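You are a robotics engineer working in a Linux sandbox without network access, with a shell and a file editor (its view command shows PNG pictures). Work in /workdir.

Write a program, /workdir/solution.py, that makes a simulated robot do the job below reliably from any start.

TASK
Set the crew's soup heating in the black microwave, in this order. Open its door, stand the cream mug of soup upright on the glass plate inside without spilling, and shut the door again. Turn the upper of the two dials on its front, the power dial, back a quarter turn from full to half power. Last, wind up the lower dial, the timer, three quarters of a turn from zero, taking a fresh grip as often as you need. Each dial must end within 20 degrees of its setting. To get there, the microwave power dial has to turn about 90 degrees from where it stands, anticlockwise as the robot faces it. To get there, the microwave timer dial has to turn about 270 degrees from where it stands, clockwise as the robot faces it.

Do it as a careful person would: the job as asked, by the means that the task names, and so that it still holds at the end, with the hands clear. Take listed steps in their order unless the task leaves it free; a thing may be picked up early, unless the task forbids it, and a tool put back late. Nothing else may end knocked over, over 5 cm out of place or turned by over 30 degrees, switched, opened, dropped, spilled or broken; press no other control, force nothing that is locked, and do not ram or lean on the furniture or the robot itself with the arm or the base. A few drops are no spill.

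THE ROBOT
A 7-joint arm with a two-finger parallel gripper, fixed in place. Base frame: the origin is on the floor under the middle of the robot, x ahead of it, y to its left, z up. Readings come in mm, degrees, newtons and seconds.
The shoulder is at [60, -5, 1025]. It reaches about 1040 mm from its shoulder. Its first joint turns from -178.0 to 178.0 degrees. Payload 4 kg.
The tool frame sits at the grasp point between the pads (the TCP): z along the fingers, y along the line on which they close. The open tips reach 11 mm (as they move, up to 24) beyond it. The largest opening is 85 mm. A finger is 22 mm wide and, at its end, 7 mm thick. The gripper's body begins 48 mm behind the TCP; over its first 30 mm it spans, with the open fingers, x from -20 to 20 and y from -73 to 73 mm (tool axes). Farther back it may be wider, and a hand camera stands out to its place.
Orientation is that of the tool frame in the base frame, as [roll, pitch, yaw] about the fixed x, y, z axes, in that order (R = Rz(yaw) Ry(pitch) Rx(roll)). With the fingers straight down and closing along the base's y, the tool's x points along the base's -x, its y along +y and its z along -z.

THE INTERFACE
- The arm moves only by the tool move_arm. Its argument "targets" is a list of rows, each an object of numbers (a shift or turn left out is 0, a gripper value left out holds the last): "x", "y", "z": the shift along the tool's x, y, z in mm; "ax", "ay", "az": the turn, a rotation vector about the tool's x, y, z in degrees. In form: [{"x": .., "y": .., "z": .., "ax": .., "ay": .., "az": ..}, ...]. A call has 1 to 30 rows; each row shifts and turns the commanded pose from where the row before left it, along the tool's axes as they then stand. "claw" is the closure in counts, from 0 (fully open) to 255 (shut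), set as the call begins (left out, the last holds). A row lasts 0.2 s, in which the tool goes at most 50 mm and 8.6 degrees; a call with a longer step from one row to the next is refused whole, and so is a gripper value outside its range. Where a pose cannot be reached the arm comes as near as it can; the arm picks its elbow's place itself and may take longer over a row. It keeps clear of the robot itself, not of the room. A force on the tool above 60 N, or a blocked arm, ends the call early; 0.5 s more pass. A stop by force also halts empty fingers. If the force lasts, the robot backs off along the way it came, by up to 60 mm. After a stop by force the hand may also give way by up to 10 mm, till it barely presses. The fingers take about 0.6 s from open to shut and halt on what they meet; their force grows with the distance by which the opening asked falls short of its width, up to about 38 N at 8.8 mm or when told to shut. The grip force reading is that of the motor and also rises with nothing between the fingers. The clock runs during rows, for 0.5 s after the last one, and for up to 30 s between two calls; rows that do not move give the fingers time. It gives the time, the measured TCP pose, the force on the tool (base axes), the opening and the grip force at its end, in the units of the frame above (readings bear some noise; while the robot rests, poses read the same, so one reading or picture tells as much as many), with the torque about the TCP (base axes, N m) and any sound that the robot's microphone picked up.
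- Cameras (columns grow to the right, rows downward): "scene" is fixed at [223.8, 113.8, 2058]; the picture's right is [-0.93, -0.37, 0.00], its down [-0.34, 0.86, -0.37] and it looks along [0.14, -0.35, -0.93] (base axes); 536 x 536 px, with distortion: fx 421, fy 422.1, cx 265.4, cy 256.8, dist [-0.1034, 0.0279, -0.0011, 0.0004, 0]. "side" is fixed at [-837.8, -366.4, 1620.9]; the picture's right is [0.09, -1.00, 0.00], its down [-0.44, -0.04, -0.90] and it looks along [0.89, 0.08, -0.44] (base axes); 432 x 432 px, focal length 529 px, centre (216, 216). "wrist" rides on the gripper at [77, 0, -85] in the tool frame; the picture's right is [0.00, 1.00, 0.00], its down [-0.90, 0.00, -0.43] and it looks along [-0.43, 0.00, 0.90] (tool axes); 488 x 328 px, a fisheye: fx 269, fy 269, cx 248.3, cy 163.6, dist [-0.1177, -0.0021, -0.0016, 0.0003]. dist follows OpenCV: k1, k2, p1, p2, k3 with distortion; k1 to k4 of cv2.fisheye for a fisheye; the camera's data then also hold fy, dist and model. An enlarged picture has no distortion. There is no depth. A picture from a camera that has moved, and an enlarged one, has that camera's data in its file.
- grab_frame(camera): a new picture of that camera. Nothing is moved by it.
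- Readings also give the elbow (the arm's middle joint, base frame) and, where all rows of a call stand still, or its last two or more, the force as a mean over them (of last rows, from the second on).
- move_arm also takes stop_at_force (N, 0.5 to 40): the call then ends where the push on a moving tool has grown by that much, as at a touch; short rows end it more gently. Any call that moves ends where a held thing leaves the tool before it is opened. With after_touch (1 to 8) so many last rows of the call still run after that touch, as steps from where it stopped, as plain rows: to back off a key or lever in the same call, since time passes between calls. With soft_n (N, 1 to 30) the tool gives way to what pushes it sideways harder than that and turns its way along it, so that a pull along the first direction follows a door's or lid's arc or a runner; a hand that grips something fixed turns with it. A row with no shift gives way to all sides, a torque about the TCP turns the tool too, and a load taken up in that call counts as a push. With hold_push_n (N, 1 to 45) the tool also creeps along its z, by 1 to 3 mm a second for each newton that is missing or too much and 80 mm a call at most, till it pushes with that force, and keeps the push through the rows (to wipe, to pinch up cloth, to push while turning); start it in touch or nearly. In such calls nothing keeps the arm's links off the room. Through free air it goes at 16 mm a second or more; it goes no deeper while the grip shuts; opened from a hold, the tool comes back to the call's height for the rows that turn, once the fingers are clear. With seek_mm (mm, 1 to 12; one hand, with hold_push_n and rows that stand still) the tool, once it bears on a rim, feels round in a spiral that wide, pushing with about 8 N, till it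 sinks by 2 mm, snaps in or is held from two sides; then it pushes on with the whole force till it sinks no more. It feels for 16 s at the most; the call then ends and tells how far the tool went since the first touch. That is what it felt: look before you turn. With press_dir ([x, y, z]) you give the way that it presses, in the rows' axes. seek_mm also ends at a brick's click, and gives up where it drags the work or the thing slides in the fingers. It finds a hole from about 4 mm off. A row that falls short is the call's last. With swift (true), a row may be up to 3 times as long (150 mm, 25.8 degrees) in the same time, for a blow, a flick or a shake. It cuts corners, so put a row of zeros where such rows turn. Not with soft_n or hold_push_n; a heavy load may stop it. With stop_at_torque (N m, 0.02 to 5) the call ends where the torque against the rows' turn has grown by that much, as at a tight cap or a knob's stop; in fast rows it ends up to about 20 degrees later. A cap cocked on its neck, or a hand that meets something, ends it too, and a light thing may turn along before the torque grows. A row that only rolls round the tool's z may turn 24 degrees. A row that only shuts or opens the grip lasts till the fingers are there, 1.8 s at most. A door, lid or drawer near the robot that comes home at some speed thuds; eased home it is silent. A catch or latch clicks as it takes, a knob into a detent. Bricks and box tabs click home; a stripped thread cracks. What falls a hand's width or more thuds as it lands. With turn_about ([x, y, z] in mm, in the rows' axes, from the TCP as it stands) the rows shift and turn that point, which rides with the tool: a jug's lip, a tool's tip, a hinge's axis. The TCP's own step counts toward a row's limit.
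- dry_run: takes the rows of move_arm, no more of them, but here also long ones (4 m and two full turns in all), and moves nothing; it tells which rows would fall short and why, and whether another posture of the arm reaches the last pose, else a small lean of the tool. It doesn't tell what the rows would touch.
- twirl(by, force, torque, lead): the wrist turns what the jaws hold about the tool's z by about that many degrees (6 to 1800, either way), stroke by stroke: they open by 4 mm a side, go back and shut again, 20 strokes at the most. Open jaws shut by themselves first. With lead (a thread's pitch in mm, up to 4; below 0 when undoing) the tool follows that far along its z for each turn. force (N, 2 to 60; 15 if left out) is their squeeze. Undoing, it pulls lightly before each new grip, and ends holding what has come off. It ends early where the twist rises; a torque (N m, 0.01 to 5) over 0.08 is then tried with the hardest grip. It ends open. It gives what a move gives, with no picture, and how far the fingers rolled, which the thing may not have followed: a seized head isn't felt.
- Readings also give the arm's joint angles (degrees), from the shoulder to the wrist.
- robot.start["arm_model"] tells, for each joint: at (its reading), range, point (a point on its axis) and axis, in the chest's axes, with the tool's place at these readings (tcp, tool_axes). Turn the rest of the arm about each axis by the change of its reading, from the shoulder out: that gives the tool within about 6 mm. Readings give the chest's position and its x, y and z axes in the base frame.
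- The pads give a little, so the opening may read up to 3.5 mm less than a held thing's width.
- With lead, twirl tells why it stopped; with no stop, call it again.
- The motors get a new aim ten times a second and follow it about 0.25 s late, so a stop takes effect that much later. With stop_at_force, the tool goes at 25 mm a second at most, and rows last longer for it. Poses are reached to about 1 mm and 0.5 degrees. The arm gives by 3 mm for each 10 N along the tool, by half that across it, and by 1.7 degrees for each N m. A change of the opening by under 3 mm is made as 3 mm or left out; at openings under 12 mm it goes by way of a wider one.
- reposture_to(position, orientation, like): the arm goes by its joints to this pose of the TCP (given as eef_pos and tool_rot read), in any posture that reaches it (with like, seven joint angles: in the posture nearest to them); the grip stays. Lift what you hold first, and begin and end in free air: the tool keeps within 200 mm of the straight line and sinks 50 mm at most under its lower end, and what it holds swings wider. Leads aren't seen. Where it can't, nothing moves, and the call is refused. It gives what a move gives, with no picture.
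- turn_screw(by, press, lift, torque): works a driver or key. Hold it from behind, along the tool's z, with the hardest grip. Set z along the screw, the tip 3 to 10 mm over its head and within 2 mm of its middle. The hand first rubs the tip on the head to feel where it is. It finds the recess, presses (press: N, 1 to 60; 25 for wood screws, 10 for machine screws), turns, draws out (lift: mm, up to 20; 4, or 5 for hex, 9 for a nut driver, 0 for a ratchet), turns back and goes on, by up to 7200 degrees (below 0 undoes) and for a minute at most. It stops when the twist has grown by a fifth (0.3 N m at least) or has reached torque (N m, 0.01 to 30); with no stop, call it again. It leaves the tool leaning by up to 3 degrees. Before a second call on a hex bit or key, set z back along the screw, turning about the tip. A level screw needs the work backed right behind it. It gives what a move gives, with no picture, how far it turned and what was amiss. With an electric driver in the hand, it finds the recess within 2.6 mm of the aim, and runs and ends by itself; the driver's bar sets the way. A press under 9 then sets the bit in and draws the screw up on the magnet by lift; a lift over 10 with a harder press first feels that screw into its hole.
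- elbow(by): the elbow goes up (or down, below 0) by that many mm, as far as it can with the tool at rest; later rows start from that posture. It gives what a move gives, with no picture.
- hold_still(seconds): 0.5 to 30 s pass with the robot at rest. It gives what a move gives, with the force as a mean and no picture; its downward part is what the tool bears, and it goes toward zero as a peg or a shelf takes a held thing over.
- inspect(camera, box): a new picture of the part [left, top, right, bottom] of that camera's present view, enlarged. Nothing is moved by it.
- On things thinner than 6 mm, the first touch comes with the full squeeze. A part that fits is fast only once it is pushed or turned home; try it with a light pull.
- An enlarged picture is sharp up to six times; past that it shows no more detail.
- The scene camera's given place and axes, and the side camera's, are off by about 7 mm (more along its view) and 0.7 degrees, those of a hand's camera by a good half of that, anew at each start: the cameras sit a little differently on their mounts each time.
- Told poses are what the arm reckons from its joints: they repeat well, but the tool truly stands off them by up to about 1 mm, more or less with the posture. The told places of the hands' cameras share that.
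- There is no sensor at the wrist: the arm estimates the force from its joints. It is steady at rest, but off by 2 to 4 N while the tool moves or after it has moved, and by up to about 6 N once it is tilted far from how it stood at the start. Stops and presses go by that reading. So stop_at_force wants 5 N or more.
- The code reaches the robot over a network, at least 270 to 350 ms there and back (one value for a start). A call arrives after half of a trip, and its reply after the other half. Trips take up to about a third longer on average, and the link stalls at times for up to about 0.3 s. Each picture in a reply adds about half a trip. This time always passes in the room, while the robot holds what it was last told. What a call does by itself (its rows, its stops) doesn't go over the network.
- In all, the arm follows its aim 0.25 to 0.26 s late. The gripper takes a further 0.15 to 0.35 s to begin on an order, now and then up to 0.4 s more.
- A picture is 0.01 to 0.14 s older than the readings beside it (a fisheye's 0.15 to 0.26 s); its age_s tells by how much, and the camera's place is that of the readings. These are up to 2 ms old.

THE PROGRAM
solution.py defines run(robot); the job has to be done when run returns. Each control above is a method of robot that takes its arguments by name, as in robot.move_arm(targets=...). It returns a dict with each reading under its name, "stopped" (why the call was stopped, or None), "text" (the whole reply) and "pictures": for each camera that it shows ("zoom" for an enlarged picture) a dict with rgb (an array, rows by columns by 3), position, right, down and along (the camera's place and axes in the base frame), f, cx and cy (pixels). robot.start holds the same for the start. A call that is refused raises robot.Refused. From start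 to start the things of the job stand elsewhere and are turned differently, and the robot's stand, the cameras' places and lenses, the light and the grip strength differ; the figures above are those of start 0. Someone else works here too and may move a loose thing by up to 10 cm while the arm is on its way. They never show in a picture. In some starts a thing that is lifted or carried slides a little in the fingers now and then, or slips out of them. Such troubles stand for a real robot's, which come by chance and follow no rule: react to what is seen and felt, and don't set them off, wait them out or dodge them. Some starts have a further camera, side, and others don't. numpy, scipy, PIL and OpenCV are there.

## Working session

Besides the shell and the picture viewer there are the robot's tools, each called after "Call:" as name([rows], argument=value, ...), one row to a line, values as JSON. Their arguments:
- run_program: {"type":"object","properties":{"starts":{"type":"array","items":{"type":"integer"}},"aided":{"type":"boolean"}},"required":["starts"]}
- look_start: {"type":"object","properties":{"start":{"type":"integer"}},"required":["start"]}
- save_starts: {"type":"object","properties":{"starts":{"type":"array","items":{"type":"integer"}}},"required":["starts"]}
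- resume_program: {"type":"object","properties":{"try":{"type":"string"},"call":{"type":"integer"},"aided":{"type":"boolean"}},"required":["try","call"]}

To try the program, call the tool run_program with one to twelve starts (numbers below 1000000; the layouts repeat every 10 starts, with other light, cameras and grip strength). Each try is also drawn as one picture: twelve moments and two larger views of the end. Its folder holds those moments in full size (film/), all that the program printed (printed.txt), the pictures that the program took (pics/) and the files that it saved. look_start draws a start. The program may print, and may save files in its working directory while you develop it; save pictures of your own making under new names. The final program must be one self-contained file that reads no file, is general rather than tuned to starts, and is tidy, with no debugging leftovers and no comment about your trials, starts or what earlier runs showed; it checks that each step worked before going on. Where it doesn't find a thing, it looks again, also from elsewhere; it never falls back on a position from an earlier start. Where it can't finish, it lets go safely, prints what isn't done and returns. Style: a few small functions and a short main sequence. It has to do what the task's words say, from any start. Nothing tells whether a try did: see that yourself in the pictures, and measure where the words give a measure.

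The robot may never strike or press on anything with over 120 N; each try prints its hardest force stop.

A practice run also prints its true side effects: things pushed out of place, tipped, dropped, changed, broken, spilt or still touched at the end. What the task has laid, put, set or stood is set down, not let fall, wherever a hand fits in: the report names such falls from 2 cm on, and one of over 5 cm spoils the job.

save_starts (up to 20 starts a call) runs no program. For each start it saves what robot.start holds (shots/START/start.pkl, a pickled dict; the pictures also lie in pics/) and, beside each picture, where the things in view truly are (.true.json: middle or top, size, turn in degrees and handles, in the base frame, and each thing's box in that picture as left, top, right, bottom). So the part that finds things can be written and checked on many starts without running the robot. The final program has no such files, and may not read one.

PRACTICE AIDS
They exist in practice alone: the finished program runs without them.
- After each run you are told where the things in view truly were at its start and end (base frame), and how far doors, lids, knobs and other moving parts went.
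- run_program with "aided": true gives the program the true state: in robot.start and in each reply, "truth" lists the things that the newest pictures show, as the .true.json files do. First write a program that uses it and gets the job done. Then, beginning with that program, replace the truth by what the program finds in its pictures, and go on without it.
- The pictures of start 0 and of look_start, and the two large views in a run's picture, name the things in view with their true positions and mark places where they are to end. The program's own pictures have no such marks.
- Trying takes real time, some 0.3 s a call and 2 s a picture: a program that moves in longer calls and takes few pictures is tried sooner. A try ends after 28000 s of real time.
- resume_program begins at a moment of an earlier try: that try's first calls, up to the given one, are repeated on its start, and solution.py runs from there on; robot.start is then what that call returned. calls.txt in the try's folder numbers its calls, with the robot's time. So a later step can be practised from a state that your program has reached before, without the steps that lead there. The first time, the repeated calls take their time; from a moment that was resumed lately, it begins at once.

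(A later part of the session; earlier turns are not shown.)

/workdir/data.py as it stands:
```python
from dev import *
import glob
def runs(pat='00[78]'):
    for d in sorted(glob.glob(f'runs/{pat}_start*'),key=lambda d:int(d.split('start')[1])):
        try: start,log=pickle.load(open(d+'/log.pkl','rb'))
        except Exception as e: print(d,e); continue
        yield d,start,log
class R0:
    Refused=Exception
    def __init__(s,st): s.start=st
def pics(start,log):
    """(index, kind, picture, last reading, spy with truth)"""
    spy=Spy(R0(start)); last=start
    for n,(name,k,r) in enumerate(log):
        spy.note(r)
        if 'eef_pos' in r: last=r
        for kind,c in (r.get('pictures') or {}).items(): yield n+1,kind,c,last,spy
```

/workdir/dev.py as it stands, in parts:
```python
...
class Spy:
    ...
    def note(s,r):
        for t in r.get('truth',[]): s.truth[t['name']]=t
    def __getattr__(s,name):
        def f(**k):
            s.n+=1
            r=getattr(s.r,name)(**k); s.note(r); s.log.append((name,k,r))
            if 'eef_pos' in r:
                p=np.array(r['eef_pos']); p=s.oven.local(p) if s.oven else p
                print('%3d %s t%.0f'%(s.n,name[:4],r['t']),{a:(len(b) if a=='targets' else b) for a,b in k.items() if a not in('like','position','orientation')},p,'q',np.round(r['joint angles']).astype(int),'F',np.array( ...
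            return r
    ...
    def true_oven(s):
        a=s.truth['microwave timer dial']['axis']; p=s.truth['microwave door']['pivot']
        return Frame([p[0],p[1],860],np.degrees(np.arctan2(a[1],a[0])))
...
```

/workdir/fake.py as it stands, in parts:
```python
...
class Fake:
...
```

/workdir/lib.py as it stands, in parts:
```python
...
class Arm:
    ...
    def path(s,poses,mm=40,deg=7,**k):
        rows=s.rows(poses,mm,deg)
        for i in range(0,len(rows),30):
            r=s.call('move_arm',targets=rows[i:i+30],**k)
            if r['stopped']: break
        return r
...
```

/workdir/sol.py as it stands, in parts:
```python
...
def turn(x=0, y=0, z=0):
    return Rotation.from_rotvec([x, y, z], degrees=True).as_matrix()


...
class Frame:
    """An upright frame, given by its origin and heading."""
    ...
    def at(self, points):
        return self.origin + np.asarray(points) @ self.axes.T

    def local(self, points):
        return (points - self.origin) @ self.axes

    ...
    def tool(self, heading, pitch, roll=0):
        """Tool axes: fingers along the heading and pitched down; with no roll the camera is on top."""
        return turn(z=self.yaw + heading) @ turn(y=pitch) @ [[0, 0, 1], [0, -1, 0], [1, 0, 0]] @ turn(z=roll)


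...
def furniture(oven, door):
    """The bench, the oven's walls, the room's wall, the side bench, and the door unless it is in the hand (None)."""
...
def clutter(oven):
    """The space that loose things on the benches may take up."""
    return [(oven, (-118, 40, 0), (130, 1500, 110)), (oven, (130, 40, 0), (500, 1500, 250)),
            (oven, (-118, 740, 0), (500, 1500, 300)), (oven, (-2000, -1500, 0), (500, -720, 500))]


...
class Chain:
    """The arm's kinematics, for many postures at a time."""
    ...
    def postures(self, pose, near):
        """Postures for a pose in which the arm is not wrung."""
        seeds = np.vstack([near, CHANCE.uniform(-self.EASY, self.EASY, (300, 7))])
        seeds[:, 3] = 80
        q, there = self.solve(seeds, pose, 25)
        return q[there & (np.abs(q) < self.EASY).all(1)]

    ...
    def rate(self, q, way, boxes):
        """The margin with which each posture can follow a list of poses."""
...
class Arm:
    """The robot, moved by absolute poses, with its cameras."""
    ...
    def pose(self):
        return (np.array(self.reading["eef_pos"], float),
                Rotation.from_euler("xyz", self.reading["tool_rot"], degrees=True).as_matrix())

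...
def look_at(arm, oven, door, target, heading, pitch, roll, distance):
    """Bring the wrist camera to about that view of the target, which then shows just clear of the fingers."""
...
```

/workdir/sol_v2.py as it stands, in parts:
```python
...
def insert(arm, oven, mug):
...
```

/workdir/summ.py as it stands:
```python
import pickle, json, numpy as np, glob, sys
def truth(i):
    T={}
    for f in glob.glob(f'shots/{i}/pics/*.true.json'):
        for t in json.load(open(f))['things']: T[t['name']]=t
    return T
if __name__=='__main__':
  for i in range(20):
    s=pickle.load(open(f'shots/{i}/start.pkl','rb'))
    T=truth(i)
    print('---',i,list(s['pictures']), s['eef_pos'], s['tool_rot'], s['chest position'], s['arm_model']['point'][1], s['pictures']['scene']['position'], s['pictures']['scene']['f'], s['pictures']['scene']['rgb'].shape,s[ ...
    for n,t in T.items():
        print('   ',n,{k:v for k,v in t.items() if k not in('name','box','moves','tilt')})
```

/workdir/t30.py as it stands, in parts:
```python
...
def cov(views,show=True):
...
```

Call:
run_program(starts=[31,33,35,36,37,38])

```text
start 31: the program ran to its end; ended at 316 s after 153 calls; force stops 0; side effects: none; picture: runs/010_start31/film.png
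truly, at the start (base frame, mm): microwave door middle [363.0, -511.0, 1001.0], turned to 0.0 degrees (shut 0.0, open 100.0); crew mug middle [824.0, 61.0, 907.0], turned 43.0 degrees; microwave power dial middle [182.0, -653.0, 1054.0], turned to 180.0 degrees (shut 0.0, open 180.0); microwave timer dial middle [182.0, -653.0, 957.0], turned to 0.0 degrees (shut 0.0, open 300.0)
truly, at the end (base frame, mm): microwave door middle [363.0, -511.0, 1001.0], turned to -0.0 degrees (shut 0.0, open 100.0); crew mug middle [472.0, -641.0, 959.0], turned -147.0 degrees; microwave power dial middle [182.0, -653.0, 1054.0], turned to 89.0 degrees (shut 0.0, open 180.0); microwave timer dial middle [182.0, -653.0, 957.0], turned to 269.1 degrees (shut 0.0, open 300.0); glue dish middle [-71.0, -806.0, 873.0], turned 45.0 degrees; crew towel middle [438.0, -665.0, 1133.0], its own corners [[452.0, -765.0, 1131.0], [456.0, -761.0, 1133.0], [453.0, -758.0, 1134.0], [448.0, -759.0, 1136.0]], 27% lying open; air compressor drain valve middle [-99.0, -940.0, 945.0], turned to 0.0 degrees (shut 0.0, open 80.0)
truly, parts that move: microwave door turns from 0 (shut) to 100 (open) degrees: 0 at the start, 0 to 78.2 on the way, -0 at the end; microwave power dial turns from 0 (shut) to 180 (open) degrees: 180 at the start, 89 to 180 on the way, 89 at the end; microwave timer dial turns from 0 (shut) to 300 (open) degrees: 0 at the start, 0 to 269.5 on the way, 269.1 at the end; air clamp air valve turns from 0 (shut) to 50 (open) degrees: -0 at the start, -0 to -0 on the way, -0 at the end; air compressor drain valve turns from 0 (shut) to 80 (open) degrees: 0 at the start, 0 to 0 on the way, 0 at the end; microwave turntable turns from 0 (shut) to 90 (open) degrees: 0 at the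 start, 0 to 946.4 on the way, 946.4 at the end; air clamp ram slides from 0 (shut) to 40 (open) mm: -0 at the start, -0 to -0 on the way, -0 at the end; air compressor regulator turns from 0 (shut) to 270 (open) degrees: 135 at the start, 135 to 135 on the way, 135 at the end
Empty | z120 0.13 [ 167. -151.] | z155 0.13 [ 112. -183.] | z190 0.16 [ 156. -157.] | z215 0.18 [ 176. -147.]
Full | z118 0.51 [ 167. -182.] | z153 0.53 [ 166. -182.] | z188 0.57 [ 166. -182.] | z213 0.58 [ 166. -182.]
The soup is heating.

start 33: the program ran to its end; ended at 306 s after 147 calls; force stops 0; side effects: none; picture: runs/010_start33/film.png
truly, at the start (base frame, mm): microwave door middle [363.0, -511.0, 1001.0], turned to 0.0 degrees (shut 0.0, open 100.0); crew mug middle [696.0, -93.0, 907.0], turned 3.0 degrees; microwave plate top [474.0, -634.0, 912.0], turned -135.0 degrees; microwave power dial middle [182.0, -653.0, 1054.0], turned to 180.0 degrees (shut 0.0, open 180.0); microwave timer dial middle [182.0, -653.0, 957.0], turned to 0.0 degrees (shut 0.0, open 300.0)
truly, at the end (base frame, mm): microwave door middle [363.0, -511.0, 1001.0], turned to 0.0 degrees (shut 0.0, open 100.0); crew mug middle [474.0, -638.0, 959.0], turned -96.0 degrees; microwave power dial middle [182.0, -653.0, 1054.0], turned to 89.2 degrees (shut 0.0, open 180.0); microwave timer dial middle [182.0, -653.0, 957.0], turned to 269.3 degrees (shut 0.0, open 300.0); glue dish middle [-71.0, -806.0, 873.0], turned 45.0 degrees; crew towel middle [438.0, -665.0, 1133.0], its own corners [[452.0, -765.0, 1131.0], [456.0, -761.0, 1133.0], [453.0, -758.0, 1134.0], [448.0, -759.0, 1136.0]], 27% lying open; air compressor drain valve middle [-99.0, -940.0, 945.0],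 turned to 0.0 degrees (shut 0.0, open 80.0)
truly, parts that move: microwave door turns from 0 (shut) to 100 (open) degrees: 0 at the start, 0 to 77.6 on the way, 0 at the end; microwave power dial turns from 0 (shut) to 180 (open) degrees: 180 at the start, 89.2 to 180 on the way, 89.2 at the end; microwave timer dial turns from 0 (shut) to 300 (open) degrees: 0 at the start, 0 to 269.8 on the way, 269.3 at the end; air clamp air valve turns from 0 (shut) to 50 (open) degrees: -0 at the start, -0 to -0 on the way, -0 at the end; air clamp ram slides from 0 (shut) to 40 (open) mm: -0 at the start, -0 to -0 on the way, -0 at the end; air compressor drain valve turns from 0 (shut) to 80 (open) degrees: 0 at the start, 0 to 0 on the way, 0 at the end; microwave turntable turns from 0 (shut) to 90 (open) degrees: 0 at the start, 0 to 1017.4 on the way, 1017.4 at the end; air compressor regulator turns from 0 (shut) to 270 (open) degrees: 135 at the start, 135 to 135 on the way, 135 at the end
Empty | z119 0.09 [ 207. -128.] | z155 0.13 [ 112. -182.] | z190 0.14 [  85. -201.] | z215 0.13 [ 105. -202.]
Full | z117 0.49 [ 174. -182.] | z152 0.48 [ 169. -182.] | z186 0.49 [ 166. -183.] | z211 0.51 [ 166. -183.]
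The soup is heating.

start 35: the program ran to its end; ended at 347 s after 168 calls; force stops 0; side effects: none; picture: runs/010_start35/film.png
truly, at the start (base frame, mm): microwave door middle [568.0, -354.0, 1001.0], turned to 0.0 degrees (shut 0.0, open 100.0); crew mug middle [580.0, 179.0, 907.0], turned 90.0 degrees; microwave power dial middle [541.0, -583.0, 1054.0], turned to 180.0 degrees (shut 0.0, open 180.0); microwave timer dial middle [541.0, -583.0, 957.0], turned to 0.0 degrees (shut 0.0, open 300.0)
truly, at the end (base frame, mm): microwave door middle [568.0, -354.0, 1001.0], turned to -0.0 degrees (shut 0.0, open 100.0); crew mug middle [736.0, -369.0, 959.0], turned -102.0 degrees; microwave power dial middle [541.0, -583.0, 1054.0], turned to 89.6 degrees (shut 0.0, open 180.0); microwave timer dial middle [541.0, -583.0, 957.0], turned to 270.2 degrees (shut 0.0, open 300.0); glue dish middle [470.0, -870.0, 873.0], turned 90.0 degrees; crew towel middle [730.0, -410.0, 1133.0], its own corners [[810.0, -471.0, 1131.0], [811.0, -465.0, 1133.0], [807.0, -465.0, 1134.0], [804.0, -469.0, 1136.0]], 27% lying open; air compressor drain valve middle [545.0, -985.0, 945.0], turned to 0.0 degrees (shut 0.0, open 80.0)
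truly, parts that move: microwave door turns from 0 (shut) to 100 (open) degrees: 0 at the start, 0 to 78.5 on the way, -0 at the end; microwave power dial turns from 0 (shut) to 180 (open) degrees: 180 at the start, 89.4 to 180 on the way, 89.6 at the end; microwave timer dial turns from 0 (shut) to 300 (open) degrees: 0 at the start, 0 to 270.6 on the way, 270.2 at the end; microwave turntable turns from 0 (shut) to 90 (open) degrees: 0 at the start, 0 to 958.9 on the way, 958.9 at the end; lunch box lid turns from 0 (shut) to 105 (open) degrees: -0 at the start, -0 to -0 on the way, -0 at the end; kettle lid turns from 0 (shut) to 82 (open) degrees: -0 at the start, -0 to -0 on the way, -0 at the end; kettle switch turns from 0 (shut) to 14 (open) degrees: 0 at the start, 0 to 0 on the way, 0 at the end; air compressor drain valve turns from 0 (shut) to 80 (open) degrees: 0 at the start, 0 to 0 on the way, 0 at the end
Empty | z120 0.09 [ 256. -105.] | z155 0.14 [ 123. -266.] | z190 0.12 [ 159. -156.] | z215 0.13 [ 180. -145.]
Trying again: the arm was stopped on its way.
Full | z119 0.49 [ 175. -180.] | z153 0.49 [ 170. -180.] | z189 0.55 [ 168. -181.] | z214 0.55 [ 168. -181.]
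The soup is heating.

start 36: the program ran to its end; ended at 319 s after 152 calls; force stops 0; side effects: none; picture: runs/010_start36/film.png
truly, at the start (base frame, mm): microwave door middle [568.0, -404.0, 1001.0], turned to 0.0 degrees (shut 0.0, open 100.0); crew mug middle [582.0, 192.0, 907.0], turned 176.0 degrees; microwave power dial middle [541.0, -633.0, 1054.0], turned to 180.0 degrees (shut 0.0, open 180.0); microwave timer dial middle [541.0, -633.0, 957.0], turned to 0.0 degrees (shut 0.0, open 300.0)
truly, at the end (base frame, mm): microwave door middle [568.0, -404.0, 1001.0], turned to -0.0 degrees (shut 0.0, open 100.0); crew mug middle [746.0, -398.0, 959.0], turned 5.0 degrees; microwave power dial middle [541.0, -633.0, 1054.0], turned to 89.7 degrees (shut 0.0, open 180.0); microwave timer dial middle [541.0, -633.0, 957.0], turned to 269.3 degrees (shut 0.0, open 300.0); glue dish middle [470.0, -920.0, 873.0], turned 90.0 degrees; crew towel middle [730.0, -460.0, 1133.0], its own corners [[810.0, -521.0, 1131.0], [811.0, -515.0, 1133.0], [807.0, -515.0, 1134.0], [804.0, -519.0, 1136.0]], 27% lying open; air compressor drain valve middle [545.0, -1035.0, 945.0], turned to 0.0 degrees (shut 0.0, open 80.0)
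truly, parts that move: microwave door turns from 0 (shut) to 100 (open) degrees: 0 at the start, 0 to 77.6 on the way, -0 at the end; microwave power dial turns from 0 (shut) to 180 (open) degrees: 180 at the start, 89.7 to 180 on the way, 89.7 at the end; microwave timer dial turns from 0 (shut) to 300 (open) degrees: 0 at the start, 0 to 269.6 on the way, 269.3 at the end; microwave turntable turns from 0 (shut) to 90 (open) degrees: 0 at the start, 0 to 201.6 on the way, 201.6 at the end; lunch box lid turns from 0 (shut) to 105 (open) degrees: -0 at the start, -0 to -0 on the way, -0 at the end; kettle lid turns from 0 (shut) to 82 (open) degrees: -0 at the start, -0 to -0 on the way, -0 at the end; kettle switch turns from 0 (shut) to 14 (open) degrees: 0 at the start, 0 to 0 on the way, 0 at the end; radio tuning knob turns from 0 (shut) to 270 (open) degrees: 0 at the start, 0 to 0 on the way, 0 at the end
Empty | z120 0.06 [ 225. -122.] | z155 0.11 [ 113. -180.] | z190 0.11 [ 158. -154.] | z215 0.12 [ 179. -144.]
Full | z119 0.46 [ 173. -181.] | z154 0.48 [ 169. -180.] | z190 0.49 [ 167. -180.] | z215 0.51 [ 166. -181.]
The soup is heating.

start 37: the program ran to its end; ended at 46 s after 20 calls; force stops 0; side effects: none; picture: runs/010_start37/film.png
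truly, at the start (base frame, mm): microwave door middle [363.0, -511.0, 1001.0], turned to 0.0 degrees (shut 0.0, open 100.0); crew mug middle [784.0, -140.0, 907.0], turned -43.0 degrees; microwave plate top [474.0, -634.0, 912.0], turned -135.0 degrees; microwave power dial middle [182.0, -653.0, 1054.0], turned to 180.0 degrees (shut 0.0, open 180.0); microwave timer dial middle [182.0, -653.0, 957.0], turned to 0.0 degrees (shut 0.0, open 300.0); lunch box lid middle [582.0, -270.0, 927.0], turned to -0.0 degrees (shut 0.0, open 105.0); lunch box middle [580.0, -269.0, 881.0], turned 53.0 degrees
truly, at the end (base frame, mm): microwave door middle [363.0, -511.0, 1001.0], turned to 0.0 degrees (shut 0.0, open 100.0); crew mug middle [784.0, -140.0, 907.0], turned -43.0 degrees; microwave power dial middle [182.0, -653.0, 1054.0], turned to 180.0 degrees (shut 0.0, open 180.0); microwave timer dial middle [182.0, -653.0, 957.0], turned to 0.0 degrees (shut 0.0, open 300.0); microwave turntable middle [474.0, -634.0, 908.0], turned to 0.0 degrees (shut 0.0, open 90.0)
truly, parts that move: microwave door turns from 0 (shut) to 100 (open) degrees: 0 at the start, 0 to 0 on the way, 0 at the end; microwave power dial turns from 0 (shut) to 180 (open) degrees: 180 at the start, 180 to 180 on the way, 180 at the end; microwave timer dial turns from 0 (shut) to 300 (open) degrees: 0 at the start, 0 to 0 on the way, 0 at the end; lunch box lid turns from 0 (shut) to 105 (open) degrees: -0 at the start, -0 to -0 on the way, -0 at the end; air compressor drain valve turns from 0 (shut) to 80 (open) degrees: 0 at the start, 0 to 0 on the way, 0 at the end; microwave turntable turns from 0 (shut) to 90 (open) degrees: 0 at the start, 0 to 0 on the way, 0 at the end
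Stopped, as the arm finds no clear way. Not done: open the door, stand the mug on the plate, shut the door, set half power, wind up the timer.

start 38: the program ran to its end; ended at 312 s after 154 calls; force stops 0; side effects: none; picture: runs/010_start38/film.png
truly, at the start (base frame, mm): microwave door middle [618.0, -354.0, 1001.0], turned to 0.0 degrees (shut 0.0, open 100.0); crew mug middle [634.0, 177.0, 907.0], turned 91.0 degrees; microwave power dial middle [591.0, -583.0, 1054.0], turned to 180.0 degrees (shut 0.0, open 180.0); microwave timer dial middle [591.0, -583.0, 957.0], turned to 0.0 degrees (shut 0.0, open 300.0); lunch box lid middle [603.0, -29.0, 927.0], turned to -0.0 degrees (shut 0.0, open 105.0); lunch box middle [600.0, -30.0, 881.0], turned 98.0 degrees
truly, at the end (base frame, mm): microwave door middle [618.0, -354.0, 1001.0], turned to 0.0 degrees (shut 0.0, open 100.0); crew mug middle [782.0, -369.0, 959.0], turned -140.0 degrees; microwave power dial middle [591.0, -583.0, 1054.0], turned to 90.1 degrees (shut 0.0, open 180.0); microwave timer dial middle [591.0, -583.0, 957.0], turned to 269.5 degrees (shut 0.0, open 300.0); glue dish middle [520.0, -870.0, 873.0], turned 90.0 degrees; microwave turntable middle [784.0, -362.0, 908.0], turned to 925.0 degrees (shut 0.0, open 90.0); crew towel middle [780.0, -410.0, 1133.0], its own corners [[860.0, -471.0, 1131.0], [861.0, -465.0, 1133.0], [857.0, -465.0, 1134.0], [854.0, -469.0, 1136.0]], 27% lying open; air compressor drain valve middle [595.0, -985.0, 945.0], turned to 0.0 degrees (shut 0.0, open 80.0)
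truly, parts that move: microwave door turns from 0 (shut) to 100 (open) degrees: 0 at the start, 0 to 77.5 on the way, 0 at the end; microwave power dial turns from 0 (shut) to 180 (open) degrees: 180 at the start, 90.1 to 180 on the way, 90.1 at the end; microwave timer dial turns from 0 (shut) to 300 (open) degrees: 0 at the start, 0 to 269.9 on the way, 269.5 at the end; lunch box lid turns from 0 (shut) to 105 (open) degrees: -0 at the start, -0 to -0 on the way, -0 at the end; microwave turntable turns from 0 (shut) to 90 (open) degrees: 0 at the start, 0 to 925 on the way, 925 at the end; kettle lid turns from 0 (shut) to 82 (open) degrees: -0 at the start, -0 to -0 on the way, -0 at the end; kettle switch turns from 0 (shut) to 14 (open) degrees: 0 at the start, 0 to 0 on the way, 0 at the end; radio tuning knob turns from 0 (shut) to 270 (open) degrees: 0 at the start, 0 to 0 on the way, 0 at the end
Empty | z120 0.08 [ 180. -144.] | z155 0.14 [ 110. -184.] | z190 0.14 [ 156. -157.] | z215 0.14 [ 103. -203.]
Full | z124 0.48 [ 172. -182.] | z158 0.49 [ 169. -182.] | z194 0.52 [ 167. -182.] | z218 0.53 [ 166. -182.]
The soup is heating.
```

```bash
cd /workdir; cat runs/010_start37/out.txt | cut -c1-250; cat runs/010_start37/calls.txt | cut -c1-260
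```

```text
   >> fit_top (array([ 491. , -378.7,  860. ]), np.float64(-45.35893434879598), np.float32(0.7909593))
  2 move t2 {'targets': 1, 'claw': 0} [ 362.3 -100.8 1200.9] q [  -1    1   18   77    0  102 -161] F [ 0.  -0.1 -0.1] M [0.01, -0.01, 0.0] op 85.3 ['mean force: [0.0, -0.01, -0.02]']
   >> lack 0
  3 repo t7 {} [ 119.1 -325.3 1215.2] q [  1 -47  37 102  32  76 -87] F [0.7 1.1 1.2] M [-0.09, 0.26, 0.13] op 85.3 []
  4 repo t12 {} [  42.7 -410.2 1064.7] q [ -7 -81  69 128  44  32   9] F [-0.1  0.6  2. ] M [0.09, 0.05, 0.31] op 85.3 []
  5 repo t15 {} [  68.3 -404.2 1044.4] q [ -7 -86  81 134  37  17  44] F [0.3 1.8 2.4] M [0.04, 0.29, 0.21] op 85.3 []
   >> find_words [array([-6., -1.]), array([-5.3, -0.1]), array([-6.1, -1.1])]
   >> fit_words (array([ 484.6, -381.1,  859.1]), np.float64(-44.71500772493596), np.int64(3))
   >> lack 0
  8 repo t21 {} [  19.8 -525.8 1080.9] q [ 15 -81  74  90  26  59 115] F [2.  2.7 0.7] M [-0.07, 0.11, -0.11] op 85.3 []
  9 repo t24 {} [   8.6 -542.9 1093.1] q [ 28 -78  80  64  16  84 155] F [ 0.5 -0.3  1.2] M [0.07, 0.26, 0.59] op 85.3 []
   >> find_words [array([ 0.8, -7.1]), array([  0. , -10.8]), array([  2.3, -10.3])]
   >> fit_words (array([ 481.5, -383.3,  856. ]), np.float64(-45.19300958285836), np.int64(6))
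   >> lack 0
 12 repo t31 {} [  -0.4 -506.5 1136. ] q [  4 -42  65 110  65  51 133] F [-0.9  0.4  1.2] M [-0.17, -0.12, 0.11] op 85.3 []
 13 repo t34 {} [  69.2 -453.3 1084. ] q [ -7 -24  58 133  89  34 122] F [-0.3  0.5  0.8] M [-0.1, -0.17, 0.11] op 85.3 []
 14 repo t36 {} [  29.9 -463.3  999.3] q [-52   4  45 133  88  -4 103] F [ 1.4 -1.   1.3] M [0.2, -0.03, -0.06] op 85.3 []
 15 repo t38 {} [  -0.6 -444.2  907.6] q [-76  17  36 133  88 -22  92] F [1.1 0.6 1.7] M [-0.02, 0.07, 0.0] op 85.3 []
 16 repo t42 {} [ 137.1 -373.7  809.2] q [-120   58    6  131   95  -69   48] F [-0.2  0.4  2.3] M [0.05, 0.23, 0.32] op 85.3 []
   >> lack 0
   >> lack 0
   >> lack 0
Stopped, as the arm finds no clear way. Not done: open the door, stand the mug on the plate, shut the door, set half power, wind up the timer.
1 0.2 s grab_frame
2 1.8 s move_arm
3 6.7 s reposture_to
4 12.5 s reposture_to
5 15.3 s reposture_to
6 15.6 s grab_frame
7 16.1 s inspect
8 20.9 s reposture_to
9 23.9 s reposture_to
10 24.2 s grab_frame
11 24.7 s inspect
12 31.2 s reposture_to
13 33.5 s reposture_to
14 36.5 s reposture_to
15 38.5 s reposture_to
16 41.9 s reposture_to
```

```bash
cd /workdir && grep -n -B16 -A32 "Trying again" runs/010_start35/out.txt | cut -c1-330
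```

```text
77-   >> spot_soup [array([ -54., -228.,   95.])]
78-   >> fit_rim (array([ -56.2, -229.6,   95. ]), '1.14')
79-   >> fit_handle (np.float64(16.171606801574484), '0.93')
80-   >> lack 0
81- 74 repo t160 {} [-185.  -206.2  443.7] q [ 24 -21  83  90 -36  55  80] F [-0.9  0.1  0.6] M [-0.13, -0.08, 0.11] op 85.1 []
82- 75 repo t163 {} [-119.1 -246.2  162. ] q [ 62 -73 110  94 -30  46 114] F [-1.1  1.7  2.1] M [-0.09, 0.17, -0.21] op 85.1 []
83-   >> spot_soup [array([ -61., -228.,   95.])]
84-   >> fit_rim (array([ -57.8, -229.2,   95. ]), '1.04')
85-   >> fit_handle (np.float64(14.171606801574484), '0.60')
86- 79 move t167 {'targets': 5} [-124.6 -248.    51.3] q [ 63 -84 117  92 -26  46 123] F [-1.   0.7  3.1] M [-0.32, 0.19, -0.1] op 85.1 []
87- 80 move t171 {'targets': 14, 'stop_at_force': 8} [ -57.6 -227.6   46.4] q [ 69 -86 114  94 -28  37 125] F [-1.6  0.6  1.5] M [-0.1, -0.2, 0.21] op 85.1 []
88- 81 move t173 {'targets': 1, 'claw': 255} [ -57.6 -228.4   46.1] q [ 69 -86 114  94 -28  37 125] F [-2.4 -0.4  1.2] M [0.06, -0.21, 0.13] op 76.4 ['mean force: [-1.98, 0.24, 1.21]']
89- 82 move t175 {'targets': 6} [ -58.2 -228.7  125.2] q [ 69 -78 111  95 -31  39 119] F [-1.7  2.1  2.1] M [-0.03, -0.02, -0.36] op 27.2 ['stopped in row 6: the held thing left the tool; the commanded pose is now the measured one']
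90- 83 move t177 {'targets': 1, 'claw': 0} [ -58.2 -228.5  125.4] q [ 69 -78 111  95 -31  39 119] F [-1.8  2.2  2.1] M [-0.04, -0.02, -0.37] op 85.1 ['mean force: [-1.84, 2.15, 2.08]']
91- 84 move t179 {'targets': 7} [-120.8 -246.5  130.7] q [ 62 -76 113  94 -29  46 117] F [-1.6  3.   2.3] M [-0.07, 0.14, -0.16] op 85.1 []
92- 85 move t180 {'targets': 4} [-125.6 -247.1  131.1] q [ 62 -76 113  94 -29  47 117] F [-0.9  2.8  2.4] M [-0.12, 0.16, -0.25] op 85.1 []
93:Trying again: the arm was stopped on its way.
94-   >> spot_soup [array([ -61., -235.,   95.])]
95-   >> spot_soup [array([ -61., -235.,   95.])]
96-   >> fit_rim (array([ -60. , -230.5,   95. ]), '0.88')
97-   >> fit_handle (np.float64(14.171606801574484), '0.29')
98-   >> lack 0
99- 90 repo t189 {} [-125.8 -191.4  216.7] q [ 66 -27 110  98  -3  45  32] F [ 0.4 -0.8  1.6] M [-0.01, -0.07, 0.22] op 85.1 []
100- 91 repo t192 {} [-127.1 -167.8  271. ] q [ 68  -4 110 100   6  44  -3] F [-0.8  0.   1.2] M [0.07, -0.23, 0.04] op 85.1 []
101-   >> spot_soup [array([ -61., -228.,   95.])]
102-   >> fit_rim (array([ -59.6, -229.8,   95. ]), '1.15')
103-   >> fit_handle (np.float64(12.171606801574484), '0.92')
104-   >> lack 0
105- 95 repo t198 {} [-111.6 -208.5  189.6] q [ 63 -55  97  96   9  43  46] F [-1.9  2.6  1.7] M [-0.36, -0.27, -0.23] op 85.1 []
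106- 96 repo t201 {} [-122.4 -246.7  162.1] q [ 59 -87  91  94   4  41  86] F [-1.6  1.8  1. ] M [-0.07, 0.02, -0.17] op 85.1 []
107-   >> spot_soup [array([ -61., -235.,   95.])]
108-   >> fit_rim (array([ -61.2, -230.2,   95. ]), '1.06')
109-   >> fit_handle (np.float64(12.171606801574484), '0.62')
110-100 move t205 {'targets': 5} [-128.3 -248.2   51.6] q [ 59 -99  97  92   9  43  95] F [-3.3  1.6  2.9] M [0.03, 0.06, -0.13] op 85.1 []
111-101 move t208 {'targets': 14, 'stop_at_force': 8} [ -60.5 -230.1   45.5] q [  66 -100   97   93   10   34   94] F [-2.9  2.2  1.9] M [-0.03, -0.04, -0.13] op 85.1 []
112-102 move t210 {'targets': 1, 'claw': 255} [ -60.8 -230.1   45.5] q [  66 -100   97   93   10   34   94] F [-3.2  2.1  2.1] M [-0.11, 0.0, -0.09] op 76.4 ['mean force: [-2.81, 2.23, 2.01]']
113-103 move t212 {'targets': 6} [ -60.7 -229.9  124.1] q [ 66 -91  94  95   5  34  89] F [-2.6  1.7 -2.1] M [-0.05, 0.0, -0.1] op 76.4 []
114-   >> fit_rim (array([ -62.7, -231.5,  175.6]), '0.79')
115-106 move t216 {'targets': 10} [ 165.6 -181.3  123.7] q [ 95 -91  93  80   7  19  86] F [-3.8  2.5 -3.3] M [-0.04, -0.19, -0.25] op 76.4 []
116-107 move t221 {'targets': 16, 'stop_at_force': 6} [ 165.1 -178.6   97.9] q [ 95 -94  93  80   8  19  87] F [-2.8  1.8  0.7] M [-0.14, 0.07, -0.09] op 76.4 ["stopped in row 16: the force on the tool changed by as much as was asked; the commanded pose now lies on the row's line, as far along as the tool got"]
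117-108 move t222 {'targets': 1, 'claw': 0} [ 165.1 -178.6   98.1] q [ 95 -94  93  80   8  19  87] F [-2.5  1.4  2.7] M [-0.02, 0.12, 0.04] op 85.1 ['mean force: [-2.68, 1.63, 1.94]']
118-109 move t224 {'targets': 7} [ 102.6 -196.1  104.2] q [ 87 -94  93  86   9  22  86] F [-2.1  2.1  1.3] M [0.09, -0.15, -0.12] op 85.1 []
119-110 move t226 {'targets': 6} [ -54.2 -237.2  118.7] q [ 67 -92  93  93   8  34  87] F [-1.2  1.3  2.2] M [0.01, -0.01, -0.19] op 85.1 []
120-   >> fit_rim (array([ 174.9, -180.5,  147. ]), '0.49')
121-113 move t229 {'targets': 4} [ -54.1 -237.1  153.4] q [ 67 -89  91  93   7  35  84] F [-1.9  1.6  0.5] M [0.11, -0.12, -0.04] op 85.1 []
122-   >> fit_rim (array([ 170.4, -180.5,  147. ]), '0.49')
123-116 move t232 {'targets': 4} [ -54.4 -237.4  188.6] q [ 67 -85  89  92   5  36  81] F [-2.3  1.   1.9] M [-0.14, -0.16, -0.11] op 85.1 []
124-   >> fit_rim (array([ 168.4, -181. ,  147. ]), '0.55')
125-119 move t235 {'targets': 4} [ -54.4 -237.3  213.6] q [ 67 -83  88  92   5  36  79] F [-1.5  1.2  0.7] M [-0.04, -0.37, -0.14] op 85.1 []
```

```bash
cd /workdir && python - <<'E'
s=open('dev.py').read()
s=s.replace("""            r=getattr(s.r,name)(**k); s.note(r)""","""            try: r=getattr(s.r,name)(**k)
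            except s.Refused as e:
                print('REFUSED',name,np.round(k.get('position',0)),np.round(k.get('like',0)),e); s.n-=1; raise
            s.note(r)""")
open('dev.py','w').write(s)
E
cat > solution.py <<'E'
import sys; sys.path.insert(0,'/workdir')
from dev import *
def run(robot):
    start,log=pickle.load(open('/workdir/runs/010_start37/log.pkl','rb'))
    spy=Spy(robot,start); arm=Arm(spy)
    oven=Frame([481.5,-383.3,856.],-45.193); spy.oven=oven
    print(oven.local(arm.pose[0]),arm.chain.low,arm.chain.high)
    ch=Chain.choose
    def c(s,w,n,b):
        r=ch(s,w,n,b); print('choose',r[0],oven.local(w[r[0]][0][0]),len(r[1]),s.rate(r[1],w[r[0]],b).max(),r[1][0]); return r
    Chain.choose=c
    try: look_at(arm,oven,0,oven.at((0,-295,85)),-30,15,0,370)
    except Trouble as e: print(e)
E
```

```text
(no output)
```

Call:
resume_program(try="010_start37", call=16)

```text
start 37: the program ran to its end; ended at 46 s after 4 calls; force stops 0; side effects: none; picture: runs/011_start37/film.png
truly, at the start (base frame, mm): microwave door middle [363.0, -511.0, 1001.0], turned to 0.0 degrees (shut 0.0, open 100.0); crew mug middle [784.0, -140.0, 907.0], turned -43.0 degrees; microwave plate top [474.0, -634.0, 912.0], turned -135.0 degrees; microwave power dial middle [182.0, -653.0, 1054.0], turned to 180.0 degrees (shut 0.0, open 180.0); microwave timer dial middle [182.0, -653.0, 957.0], turned to 0.0 degrees (shut 0.0, open 300.0); lunch box lid middle [582.0, -270.0, 927.0], turned to -0.0 degrees (shut 0.0, open 105.0); lunch box middle [580.0, -269.0, 881.0], turned 53.0 degrees
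truly, at the end (base frame, mm): microwave door middle [363.0, -511.0, 1001.0], turned to 0.0 degrees (shut 0.0, open 100.0); crew mug middle [784.0, -140.0, 907.0], turned -43.0 degrees; microwave power dial middle [182.0, -653.0, 1054.0], turned to 180.0 degrees (shut 0.0, open 180.0); microwave timer dial middle [182.0, -653.0, 957.0], turned to 0.0 degrees (shut 0.0, open 300.0); microwave turntable middle [474.0, -634.0, 908.0], turned to 0.0 degrees (shut 0.0, open 90.0)
truly, parts that move: microwave door turns from 0 (shut) to 100 (open) degrees: 0 at the start, 0 to 0 on the way, 0 at the end; microwave power dial turns from 0 (shut) to 180 (open) degrees: 180 at the start, 180 to 180 on the way, 180 at the end; microwave timer dial turns from 0 (shut) to 300 (open) degrees: 0 at the start, 0 to 0 on the way, 0 at the end; lunch box lid turns from 0 (shut) to 105 (open) degrees: -0 at the start, -0 to -0 on the way, -0 at the end; air compressor drain valve turns from 0 (shut) to 80 (open) degrees: 0 at the start, 0 to 0 on the way, 0 at the end; microwave turntable turns from 0 (shut) to 90 (open) degrees: 0 at the start, 0 to 0 on the way, 0 at the end
[-249.9 -237.2  -47. ] [-175. -126. -175.    2. -175. -117. -175.] [175. 126. 175. 145. 175. 117. 175.]
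choose 9 [-266.6 -295.    64.9] 4 45.18288377712494 [-137.4   77.1   -3.1  130.2   96.9 -100.    27.6]
REFUSED reposture_to [  84. -402.  921.] [-140.   77.   -6.  130.   97.  -97.   27.] it found no way there; nothing moved
choose 9 [-266.6 -295.    64.9] 3 45.5083878437064 [-137.4   77.1   -3.1  130.2   96.9 -100.    27.6]
REFUSED reposture_to [  84. -402.  921.] [-137.   77.   -3.  130.   97. -100.   28.] it found no way there; nothing moved
choose 9 [-266.6 -295.    64.9] 5 45.17923044649322 [-137.4   77.1   -3.1  130.2   96.9 -100.    27.6]
REFUSED reposture_to [  84. -402.  921.] [-140.   77.   -6.  130.   97.  -96.   27.] it found no way there; nothing moved
choose 9 [-266.6 -295.    64.9] 3 45.24340351874312 [-137.4   77.1   -3.1  130.2   96.9 -100.    27.6]
REFUSED reposture_to [  84. -402.  921.] [-137.   77.   -3.  130.   97. -100.   28.] it found no way there; nothing moved
the arm finds no clear way
```

View /workdir/runs/010_start37/film.png

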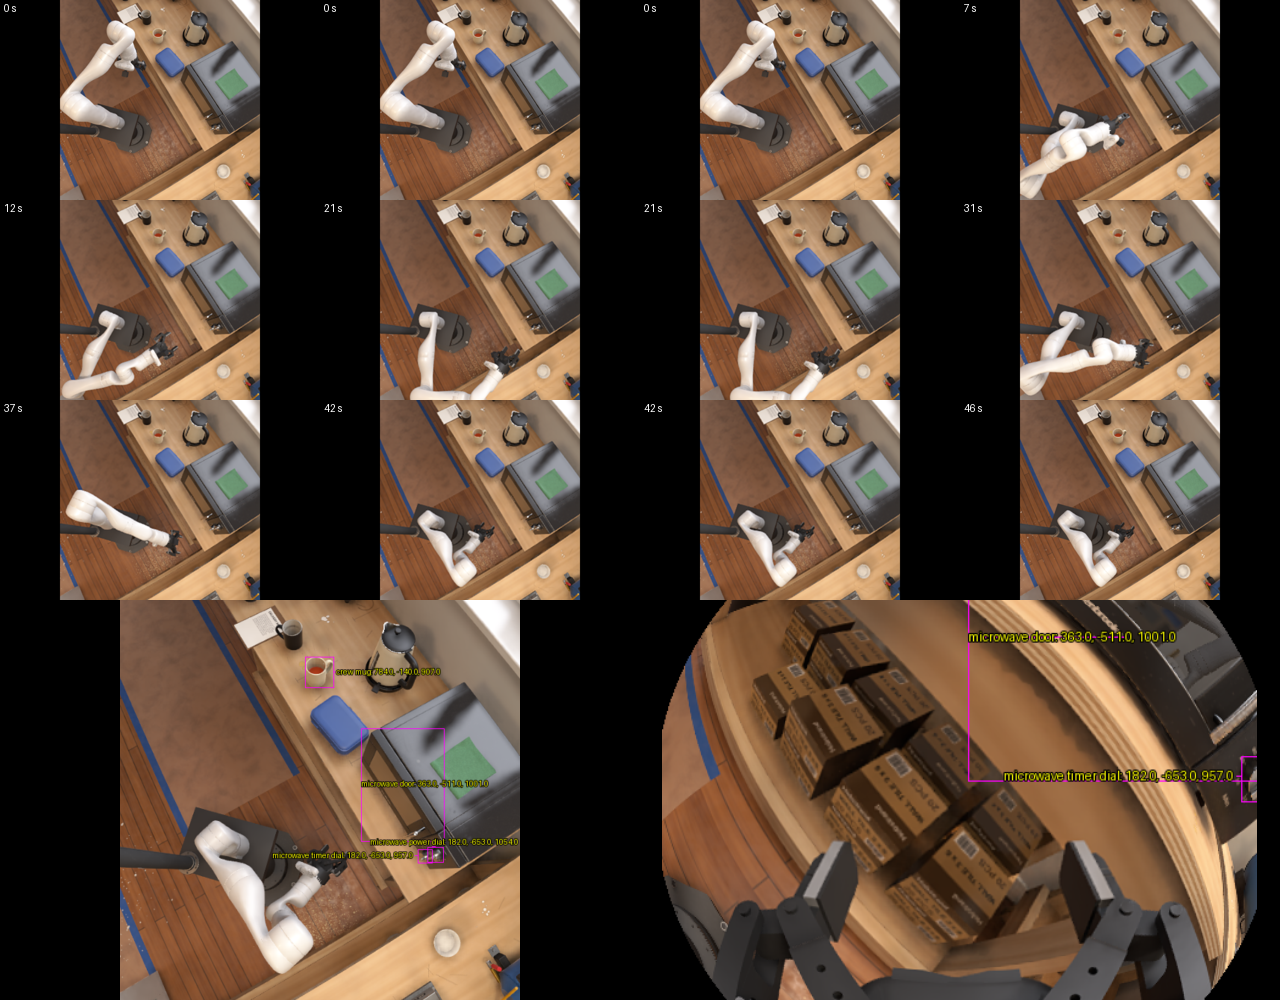

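```bash
cd /workdir && export OMP_NUM_THREADS=1 && cat > t34.py <<'E'
from data import *
Q=[]
for pat in ('009','010'):
    for d,start,log in runs(pat):
        q=np.array([r['joint angles'] for n,k,r in log if 'joint angles' in r])
        L=open(d+'/out.txt').read().split('\n'); dup=sum('lack' in a and 'lack' in b for a,b in zip(L,L[1:]))
        print(d,np.abs(q).max(0).round(),q[:,3].min(),'dup',dup,'n zoom before oven',sum('find_words' in l for l in L),[l.count('array') for l in L if 'find_words' in l])
E
python t34.py
cat > t35.py <<'E'
from fake import *
S=[]
for i in (0,2,5,8):
    f=Fake(i); S.append((f.K,Spy(f).true_oven(),f.q))
def comfort(target,h,p,r,d):
    out=[]
    for K,oven,q0 in S:
        sight=oven.tool(h,p,r); axes=sight@turn(y=20); pose=(oven.at(target)-d*sight[:,2]-axes@[77,0,-85],axes)
        q=K.postures(pose,q0)
        if not len(q): out.append('   -   '); continue
        m=K.rate(q,[pose],furniture(oven,0)+clutter(oven)); out.append('%3.0f/%3.0f'%(m.max(),np.median(q[:,3])))
    return ' '.join(out)
T={0:(0,-295,85),-90:(0,-345,135),90:(0,-265,135)}
for r in (0,-90,90):
    for p in (15,28,40):
        print(r,p,' | '.join('h%d %s'%(h,comfort(T[r],h,p,r,360)) for h in (-20,-5,10,25)))
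E
python t35.py
```

```text
runs/009_start20 [ 65. 101. 138. 130.  86. 105. 146.] 34.3 dup 0 n zoom before oven 5 [3, 0, 3, 2, 3]
runs/009_start22 [126.  95. 107. 119. 102.  95. 146.] 25.0 dup 0 n zoom before oven 5 [3, 0, 3, 3, 3]
runs/009_start24 [ 66. 101. 137. 135.  94. 104. 151.] 33.5 dup 0 n zoom before oven 5 [3, 0, 3, 2, 3]
runs/009_start29 [ 71. 102. 136. 130.  86. 104. 151.] 37.6 dup 0 n zoom before oven 5 [3, 0, 3, 3, 3]
runs/010_start31 [142. 100. 114. 134.  98. 102. 155.] 41.9 dup 0 n zoom before oven 4 [3, 3, 3, 3]
runs/010_start33 [145. 102. 125. 134. 120. 105. 132.] 58.3 dup 1 n zoom before oven 4 [1, 3, 3, 3]
runs/010_start35 [121. 103. 163. 129. 101. 100. 156.] 40.1 dup 0 n zoom before oven 4 [3, 3, 3, 3]
runs/010_start36 [144. 103. 104. 126. 122.  96. 148.] 41.0 dup 0 n zoom before oven 4 [3, 3, 3, 3]
runs/010_start37 [120.  86.  81. 134.  95. 102. 161.] 64.3 dup 2 n zoom before oven 2 [3, 3]
runs/010_start38 [129. 107. 158. 129. 144. 104. 147.] 38.4 dup 0 n zoom before oven 4 [3, 3, 3, 3]
0 15 h-20    -     61/126  35/135  34/135 | h-5    -     90/ 98  90/108  90/109 | h10  75/122  90/ 62  90/ 75  90/ 77 | h25 -18/ 93    -    -18/ 23 -17/ 23
0 28 h-20    -     59/128  32/137  32/137 | h-5    -     90/100  90/110  90/111 | h10  71/123  90/ 64  90/ 78  90/ 79 | h25  90/ 95    -     56/ 31  66/ 29
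0 40 h-20    -     83/120  58/128  61/128 | h-5  24/140  90/ 95  90/105  90/105 | h10  86/118  90/ 62  90/ 76  90/ 75 | h25  90/ 92    -     56/ 30  63/ 27
-90 15 h-20  34/136  90/ 85  90/ 96  90/ 96 | h-5  90/110  58/ 41  89/ 60  89/ 60 | h10  77/ 79    -       -       -    | h25    -       -       -       -   
-90 28 h-20  76/122  90/ 73  90/ 85  90/ 85 | h-5  90/ 99  42/ 24  83/ 49  90/ 48 | h10  84/ 71    -       -       -    | h25    -       -       -       -   
-90 40 h-20  90/104  90/ 54  90/ 68  90/ 66 | h-5  90/ 85    -     45/ 26  46/ 21 | h10  86/ 57    -       -       -    | h25    -       -       -       -   
90 15 h-20    -       -       -       -    | h-5    -     48/132  23/140  24/140 | h10    -     90/106  90/115  90/116 | h25  58/128  90/ 73  90/ 85  90/ 86
90 28 h-20  27/137  41/134  25/139  37/135 | h-5   6/144  81/121  59/128  64/126 | h10  29/137  90/ 99  90/108  90/108 | h25  84/120  90/ 70  90/ 82  90/ 82
90 40 h-20  86/117  90/114  86/118  90/113 | h-5  68/124  90/106  90/112  90/110 | h10  79/120  90/ 89  90/ 98  90/ 96 | h25  90/109  90/ 64  90/ 76  90/ 74
```

```bash
cd /workdir && export OMP_NUM_THREADS=1 && sed -i '/^T=/,$d' t35.py && cat > t36.py <<'E'
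from t30 import *
import t35
T={0:(0,-295,85),-90:(0,-345,135),90:(0,-265,135)}
def go(vs):
    for th,i in ((-26,0),(-47,1)):
        cov([(T[r],th+h,p,r,d) for h,p,r,d in vs],show=i==0)
    for h,p,r,d in vs: print('      ',(h,p,r,d),[t35.comfort(T[r],th+h,p,r,d)[8*i:8*i+7] for i,th in enumerate((-26,-47,-44,-41))])
go([(48,28,0,400),(18,30,-90,370),(42,12,0,340),(55,28,90,370)])
go([(48,28,0,390),(15,35,-90,360),(55,15,0,340),(30,40,90,350),(25,12,-90,360)])
E
python t36.py; head -30 runs/010_start33/out.txt | cut -c1-200; python - <<'E'
import sys; sys.path.insert(0,'/workdir')
from data import *
for d,start,log in runs('010'):
    print(d,[(n+1,round(r['joint angles'][3])) for n,(_,k,r) in enumerate(log) if 'joint angles' in r and r['joint angles'][3]>124])
E
```

```text
    ((0, -295, 85), 22, 28, 0, 400) [330  41] [315 177] [183 150] tcp [-259.4 -399.8  184.7]
    ((0, -345, 135), -8, 30, -90, 370) [325 183] [200 173]X [188  34] tcp [-232.3 -356.1  266.9]
    ((0, -295, 85), 16, 12, 0, 340) [333  19] [330 178] [168 166] tcp [-228.5 -360.5   91.3]
    ((0, -265, 135), 29, 28, 90, 370) [188  30] [327  57]X [286 186] tcp [-224.7 -340.1  258.8]
dial xyz, hinge x [1.07, 0.34, 0.41, 1.5] mount [1.12, 1.11, 1.0, 0.17, 0.16, 0.08]
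dial xyz, hinge x [1.01, 0.31, 0.4, 1.7] mount [1.3, 1.34, 0.97, 0.2, 0.19, 0.1]
       (48, 28, 0, 400) [' 90/ 98', ' 90/ 85', ' 90/ 88', ' 90/ 85']
       (18, 30, -90, 370) [' 90/102', ' 90/ 89', ' 90/ 94', ' 90/ 88']
       (42, 12, 0, 340) [' 65/110', ' 90/ 96', ' 90/101', ' 90/ 95']
       (55, 28, 90, 370) [' 90/113', ' 90/102', ' 90/106', ' 90/101']
    ((0, -295, 85), 22, 28, 0, 390) [332  38] [316 178] [181 150] tcp [-251.2 -396.5  180. ]
    ((0, -345, 135), -11, 35, -90, 360) [327 185] [204 173]X [186  33] tcp [-212.3 -347.8  280.6]
    ((0, -295, 85), 29, 15, 0, 340) [333  15]X [327 186] [179 158] tcp [-207.3 -409.9  103.7]
    ((0, -265, 135), 4, 40, 90, 350) [182  23] [297  54]X [292 198] tcp [-189.3 -234.8  291.7]
    ((0, -345, 135), -1, 12, -90, 360) [328 181] [186 177] [186  29] tcp [-249.  -383.9  187.8]
dial xyz, hinge x [0.88, 0.27, 0.33, 1.23] mount [1.08, 1.12, 0.74, 0.17, 0.16, 0.1]
dial xyz, hinge x [0.84, 0.34, 0.32, 1.6] mount [1.36, 1.33, 0.76, 0.21, 0.2, 0.1]
       (48, 28, 0, 390) [' 90/ 99', ' 90/ 86', ' 90/ 90', ' 90/ 85']
       (15, 35, -90, 360) [' 90/100', ' 90/ 86', ' 90/ 91', ' 90/ 85']
       (55, 15, 0, 340) ['-40/ 86', ' 90/ 68', ' 90/ 75', ' 84/ 67']
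       (30, 40, 90, 350) [' 70/123', ' 90/113', ' 89/118', ' 90/113']
       (25, 12, -90, 360) [' 90/103', ' 90/ 90', ' 90/ 95', ' 90/ 89']
   >> fit_top (array([ 509. , -400.7,  860. ]), np.float64(-45.099319607487104), np.float32(0.80408657))
  2 move t2 {'targets': 1, 'claw': 0} [  30.3 -374.9 1164.3] q [-79   8  20  76  -3  96 -82] F [0.1 0.  0.1] M [-0.01, 0.01, 0.01] op 85.2 ['mean force: [0.03, 0.04, 0.03]']
   >> lack 0
  3 repo t6 {} [-186.4 -506.4 1094.8] q [-93  15  15  91  23  47 -63] F [1.9 3.5 0.6] M [-0.35, 0.41, 0.12] op 85.2 []
  4 repo t9 {} [-216.4 -587.  1040. ] q [-111   21    4  106   47   -1  -42] F [0.4 1.1 1.1] M [-0.31, 0.0, -0.02] op 85.2 []
  5 repo t13 {} [ -35.1 -538.9  987.3] q [-127   27   -2  122   78  -51  -29] F [-0.3  1.6  2.4] M [-0.1, 0.32, 0.19] op 85.2 []
  6 repo t15 {} [  86.1 -428.8 1044.8] q [-136   31   -6  131   95  -80  -18] F [-2.  -0.5  3.1] M [-0.02, 0.24, 0.53] op 85.2 []
   >> find_words [array([-23. ,  -1.8])]
   >> fit_words (array([ 489. , -408.5,  859.5]), np.float64(-45.35526514836833), np.int64(1))
   >> lack 0
  9 repo t20 {} [  30.2 -532.8 1087.4] q [-128   43   -2   83  111  -96    6] F [-0.5  0.   4.4] M [0.11, 0.78, 0.46] op 85.2 []
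 10 repo t22 {} [  10.3 -564.5 1092.7] q [-124   50   -3   58  120 -104   17] F [-0.2 -0.4  5.7] M [-0.07, 0.89, 0.38] op 85.2 []
   >> find_words [array([13.9, -0.4]), array([ 14.9, -22.9]), array([ 37.3, -21.1])]
   >> fit_words (array([ 475. , -381.4,  861.3]), np.float64(-45.81363749100433), np.int64(4))
   >> lack 0
   >> lack 0
 14 repo t33 {} [  77.3 -483.3 1061. ] q [-126   50   -2   94  106 -105   28] F [-0.6 -0.5  6.7] M [-0.1, 1.02, 0.61] op 85.2 []
 15 repo t35 {} [ 103.4 -450.  1020.9] q [-127   56   -3  112  101 -103   36] F [-2.4 -1.3  4. ] M [-0.2, 0.86, 0.82] op 85.2 []
 16 repo t37 {} [  77.7 -395.6  926.1] q [-145   77   -9  131   99  -92   26] F [-1.4 -0.8  6.7] M [0.33, 0.86, 0.68] op 85.2 []
   >> find_words [array([-0.8, -1.1]), array([ 0.3, -1.5]), array([1.4, 0.5])]
   >> fit_words (array([ 476.2, -381.5,  860.2]), np.float64(-45.54786687763091), np.int64(7))
   >> lack 0
 19 repo t45 {} [  90.1 -414.5 1045.1] q [-143   28  -13  132   97  -74  -75] F [-2.6  1.   5.1] M [0.0, 0.69, 0.5] op 85.2 []
 20 repo t49 {} [ 103.3 -408.3 1106.2] q [-138    0  -12  134   97  -62 -132] F [-3.5  0.6  3.2] M [-0.09, 0.14, 0.59] op 85.2 []
   >> find_words [array([-2.2, -0.4]), array([-0.6, -2.8]), array([ 2.4, -2. ])]
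   >> fit_words (array([ 474.2, -379.5,  860.6]), np.float64(-45.28764904839273), np.int64(10))
   >> find_oven (array([ 474.2, -379.5,  860.6]), np.float64(-45.28764904839273), [-3.25, -0.28, 1.85, 0.15, 0.36, -0.29])
 23 move t52 {'targets': 1, 'claw': 135} [-240.7 -284.   245.7] q [-138    0  -12  134   97  -62 -132] F [-3.5  0.6  3.5] M [-0.08, 0.18, 0.59] op 39.6 ['mean force: [-3.46, 0.58, 3.47]']
   >> lack 0
 24 repo t56 {} [-189.6 -508.2  316.6] q [-119    8  -14  112   63  -16  -80] F [0.7 2.  2.5] M [-0.25, 0.11, -0.14] op 39.6 []
runs/010_start31 [(6, 125), (7, 130), (15, 133), (16, 129), (17, 126), (18, 129), (19, 130), (22, 132), (23, 134), (26, 134), (41, 125), (44, 125), (47, 124), (81, 128), (82, 130), (86, 128), (87, 124), (88, 124), (89, 127), (96, 125), (99, 125)]
runs/010_start33 [(6, 131), (15, 131), (18, 132), (19, 134), (22, 134), (35, 126), (38, 126), (41, 125), (76, 130), (80, 129), (81, 124), (82, 124), (83, 127), (90, 126), (93, 126), (96, 125), (99, 125), (102, 125)]
runs/010_start35 [(15, 129)]
runs/010_start36 [(29, 125), (54, 126)]
runs/010_start37 [(4, 128), (5, 134), (13, 133), (14, 133), (15, 133), (16, 131)]
runs/010_start38 [(17, 124), (18, 129)]
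```

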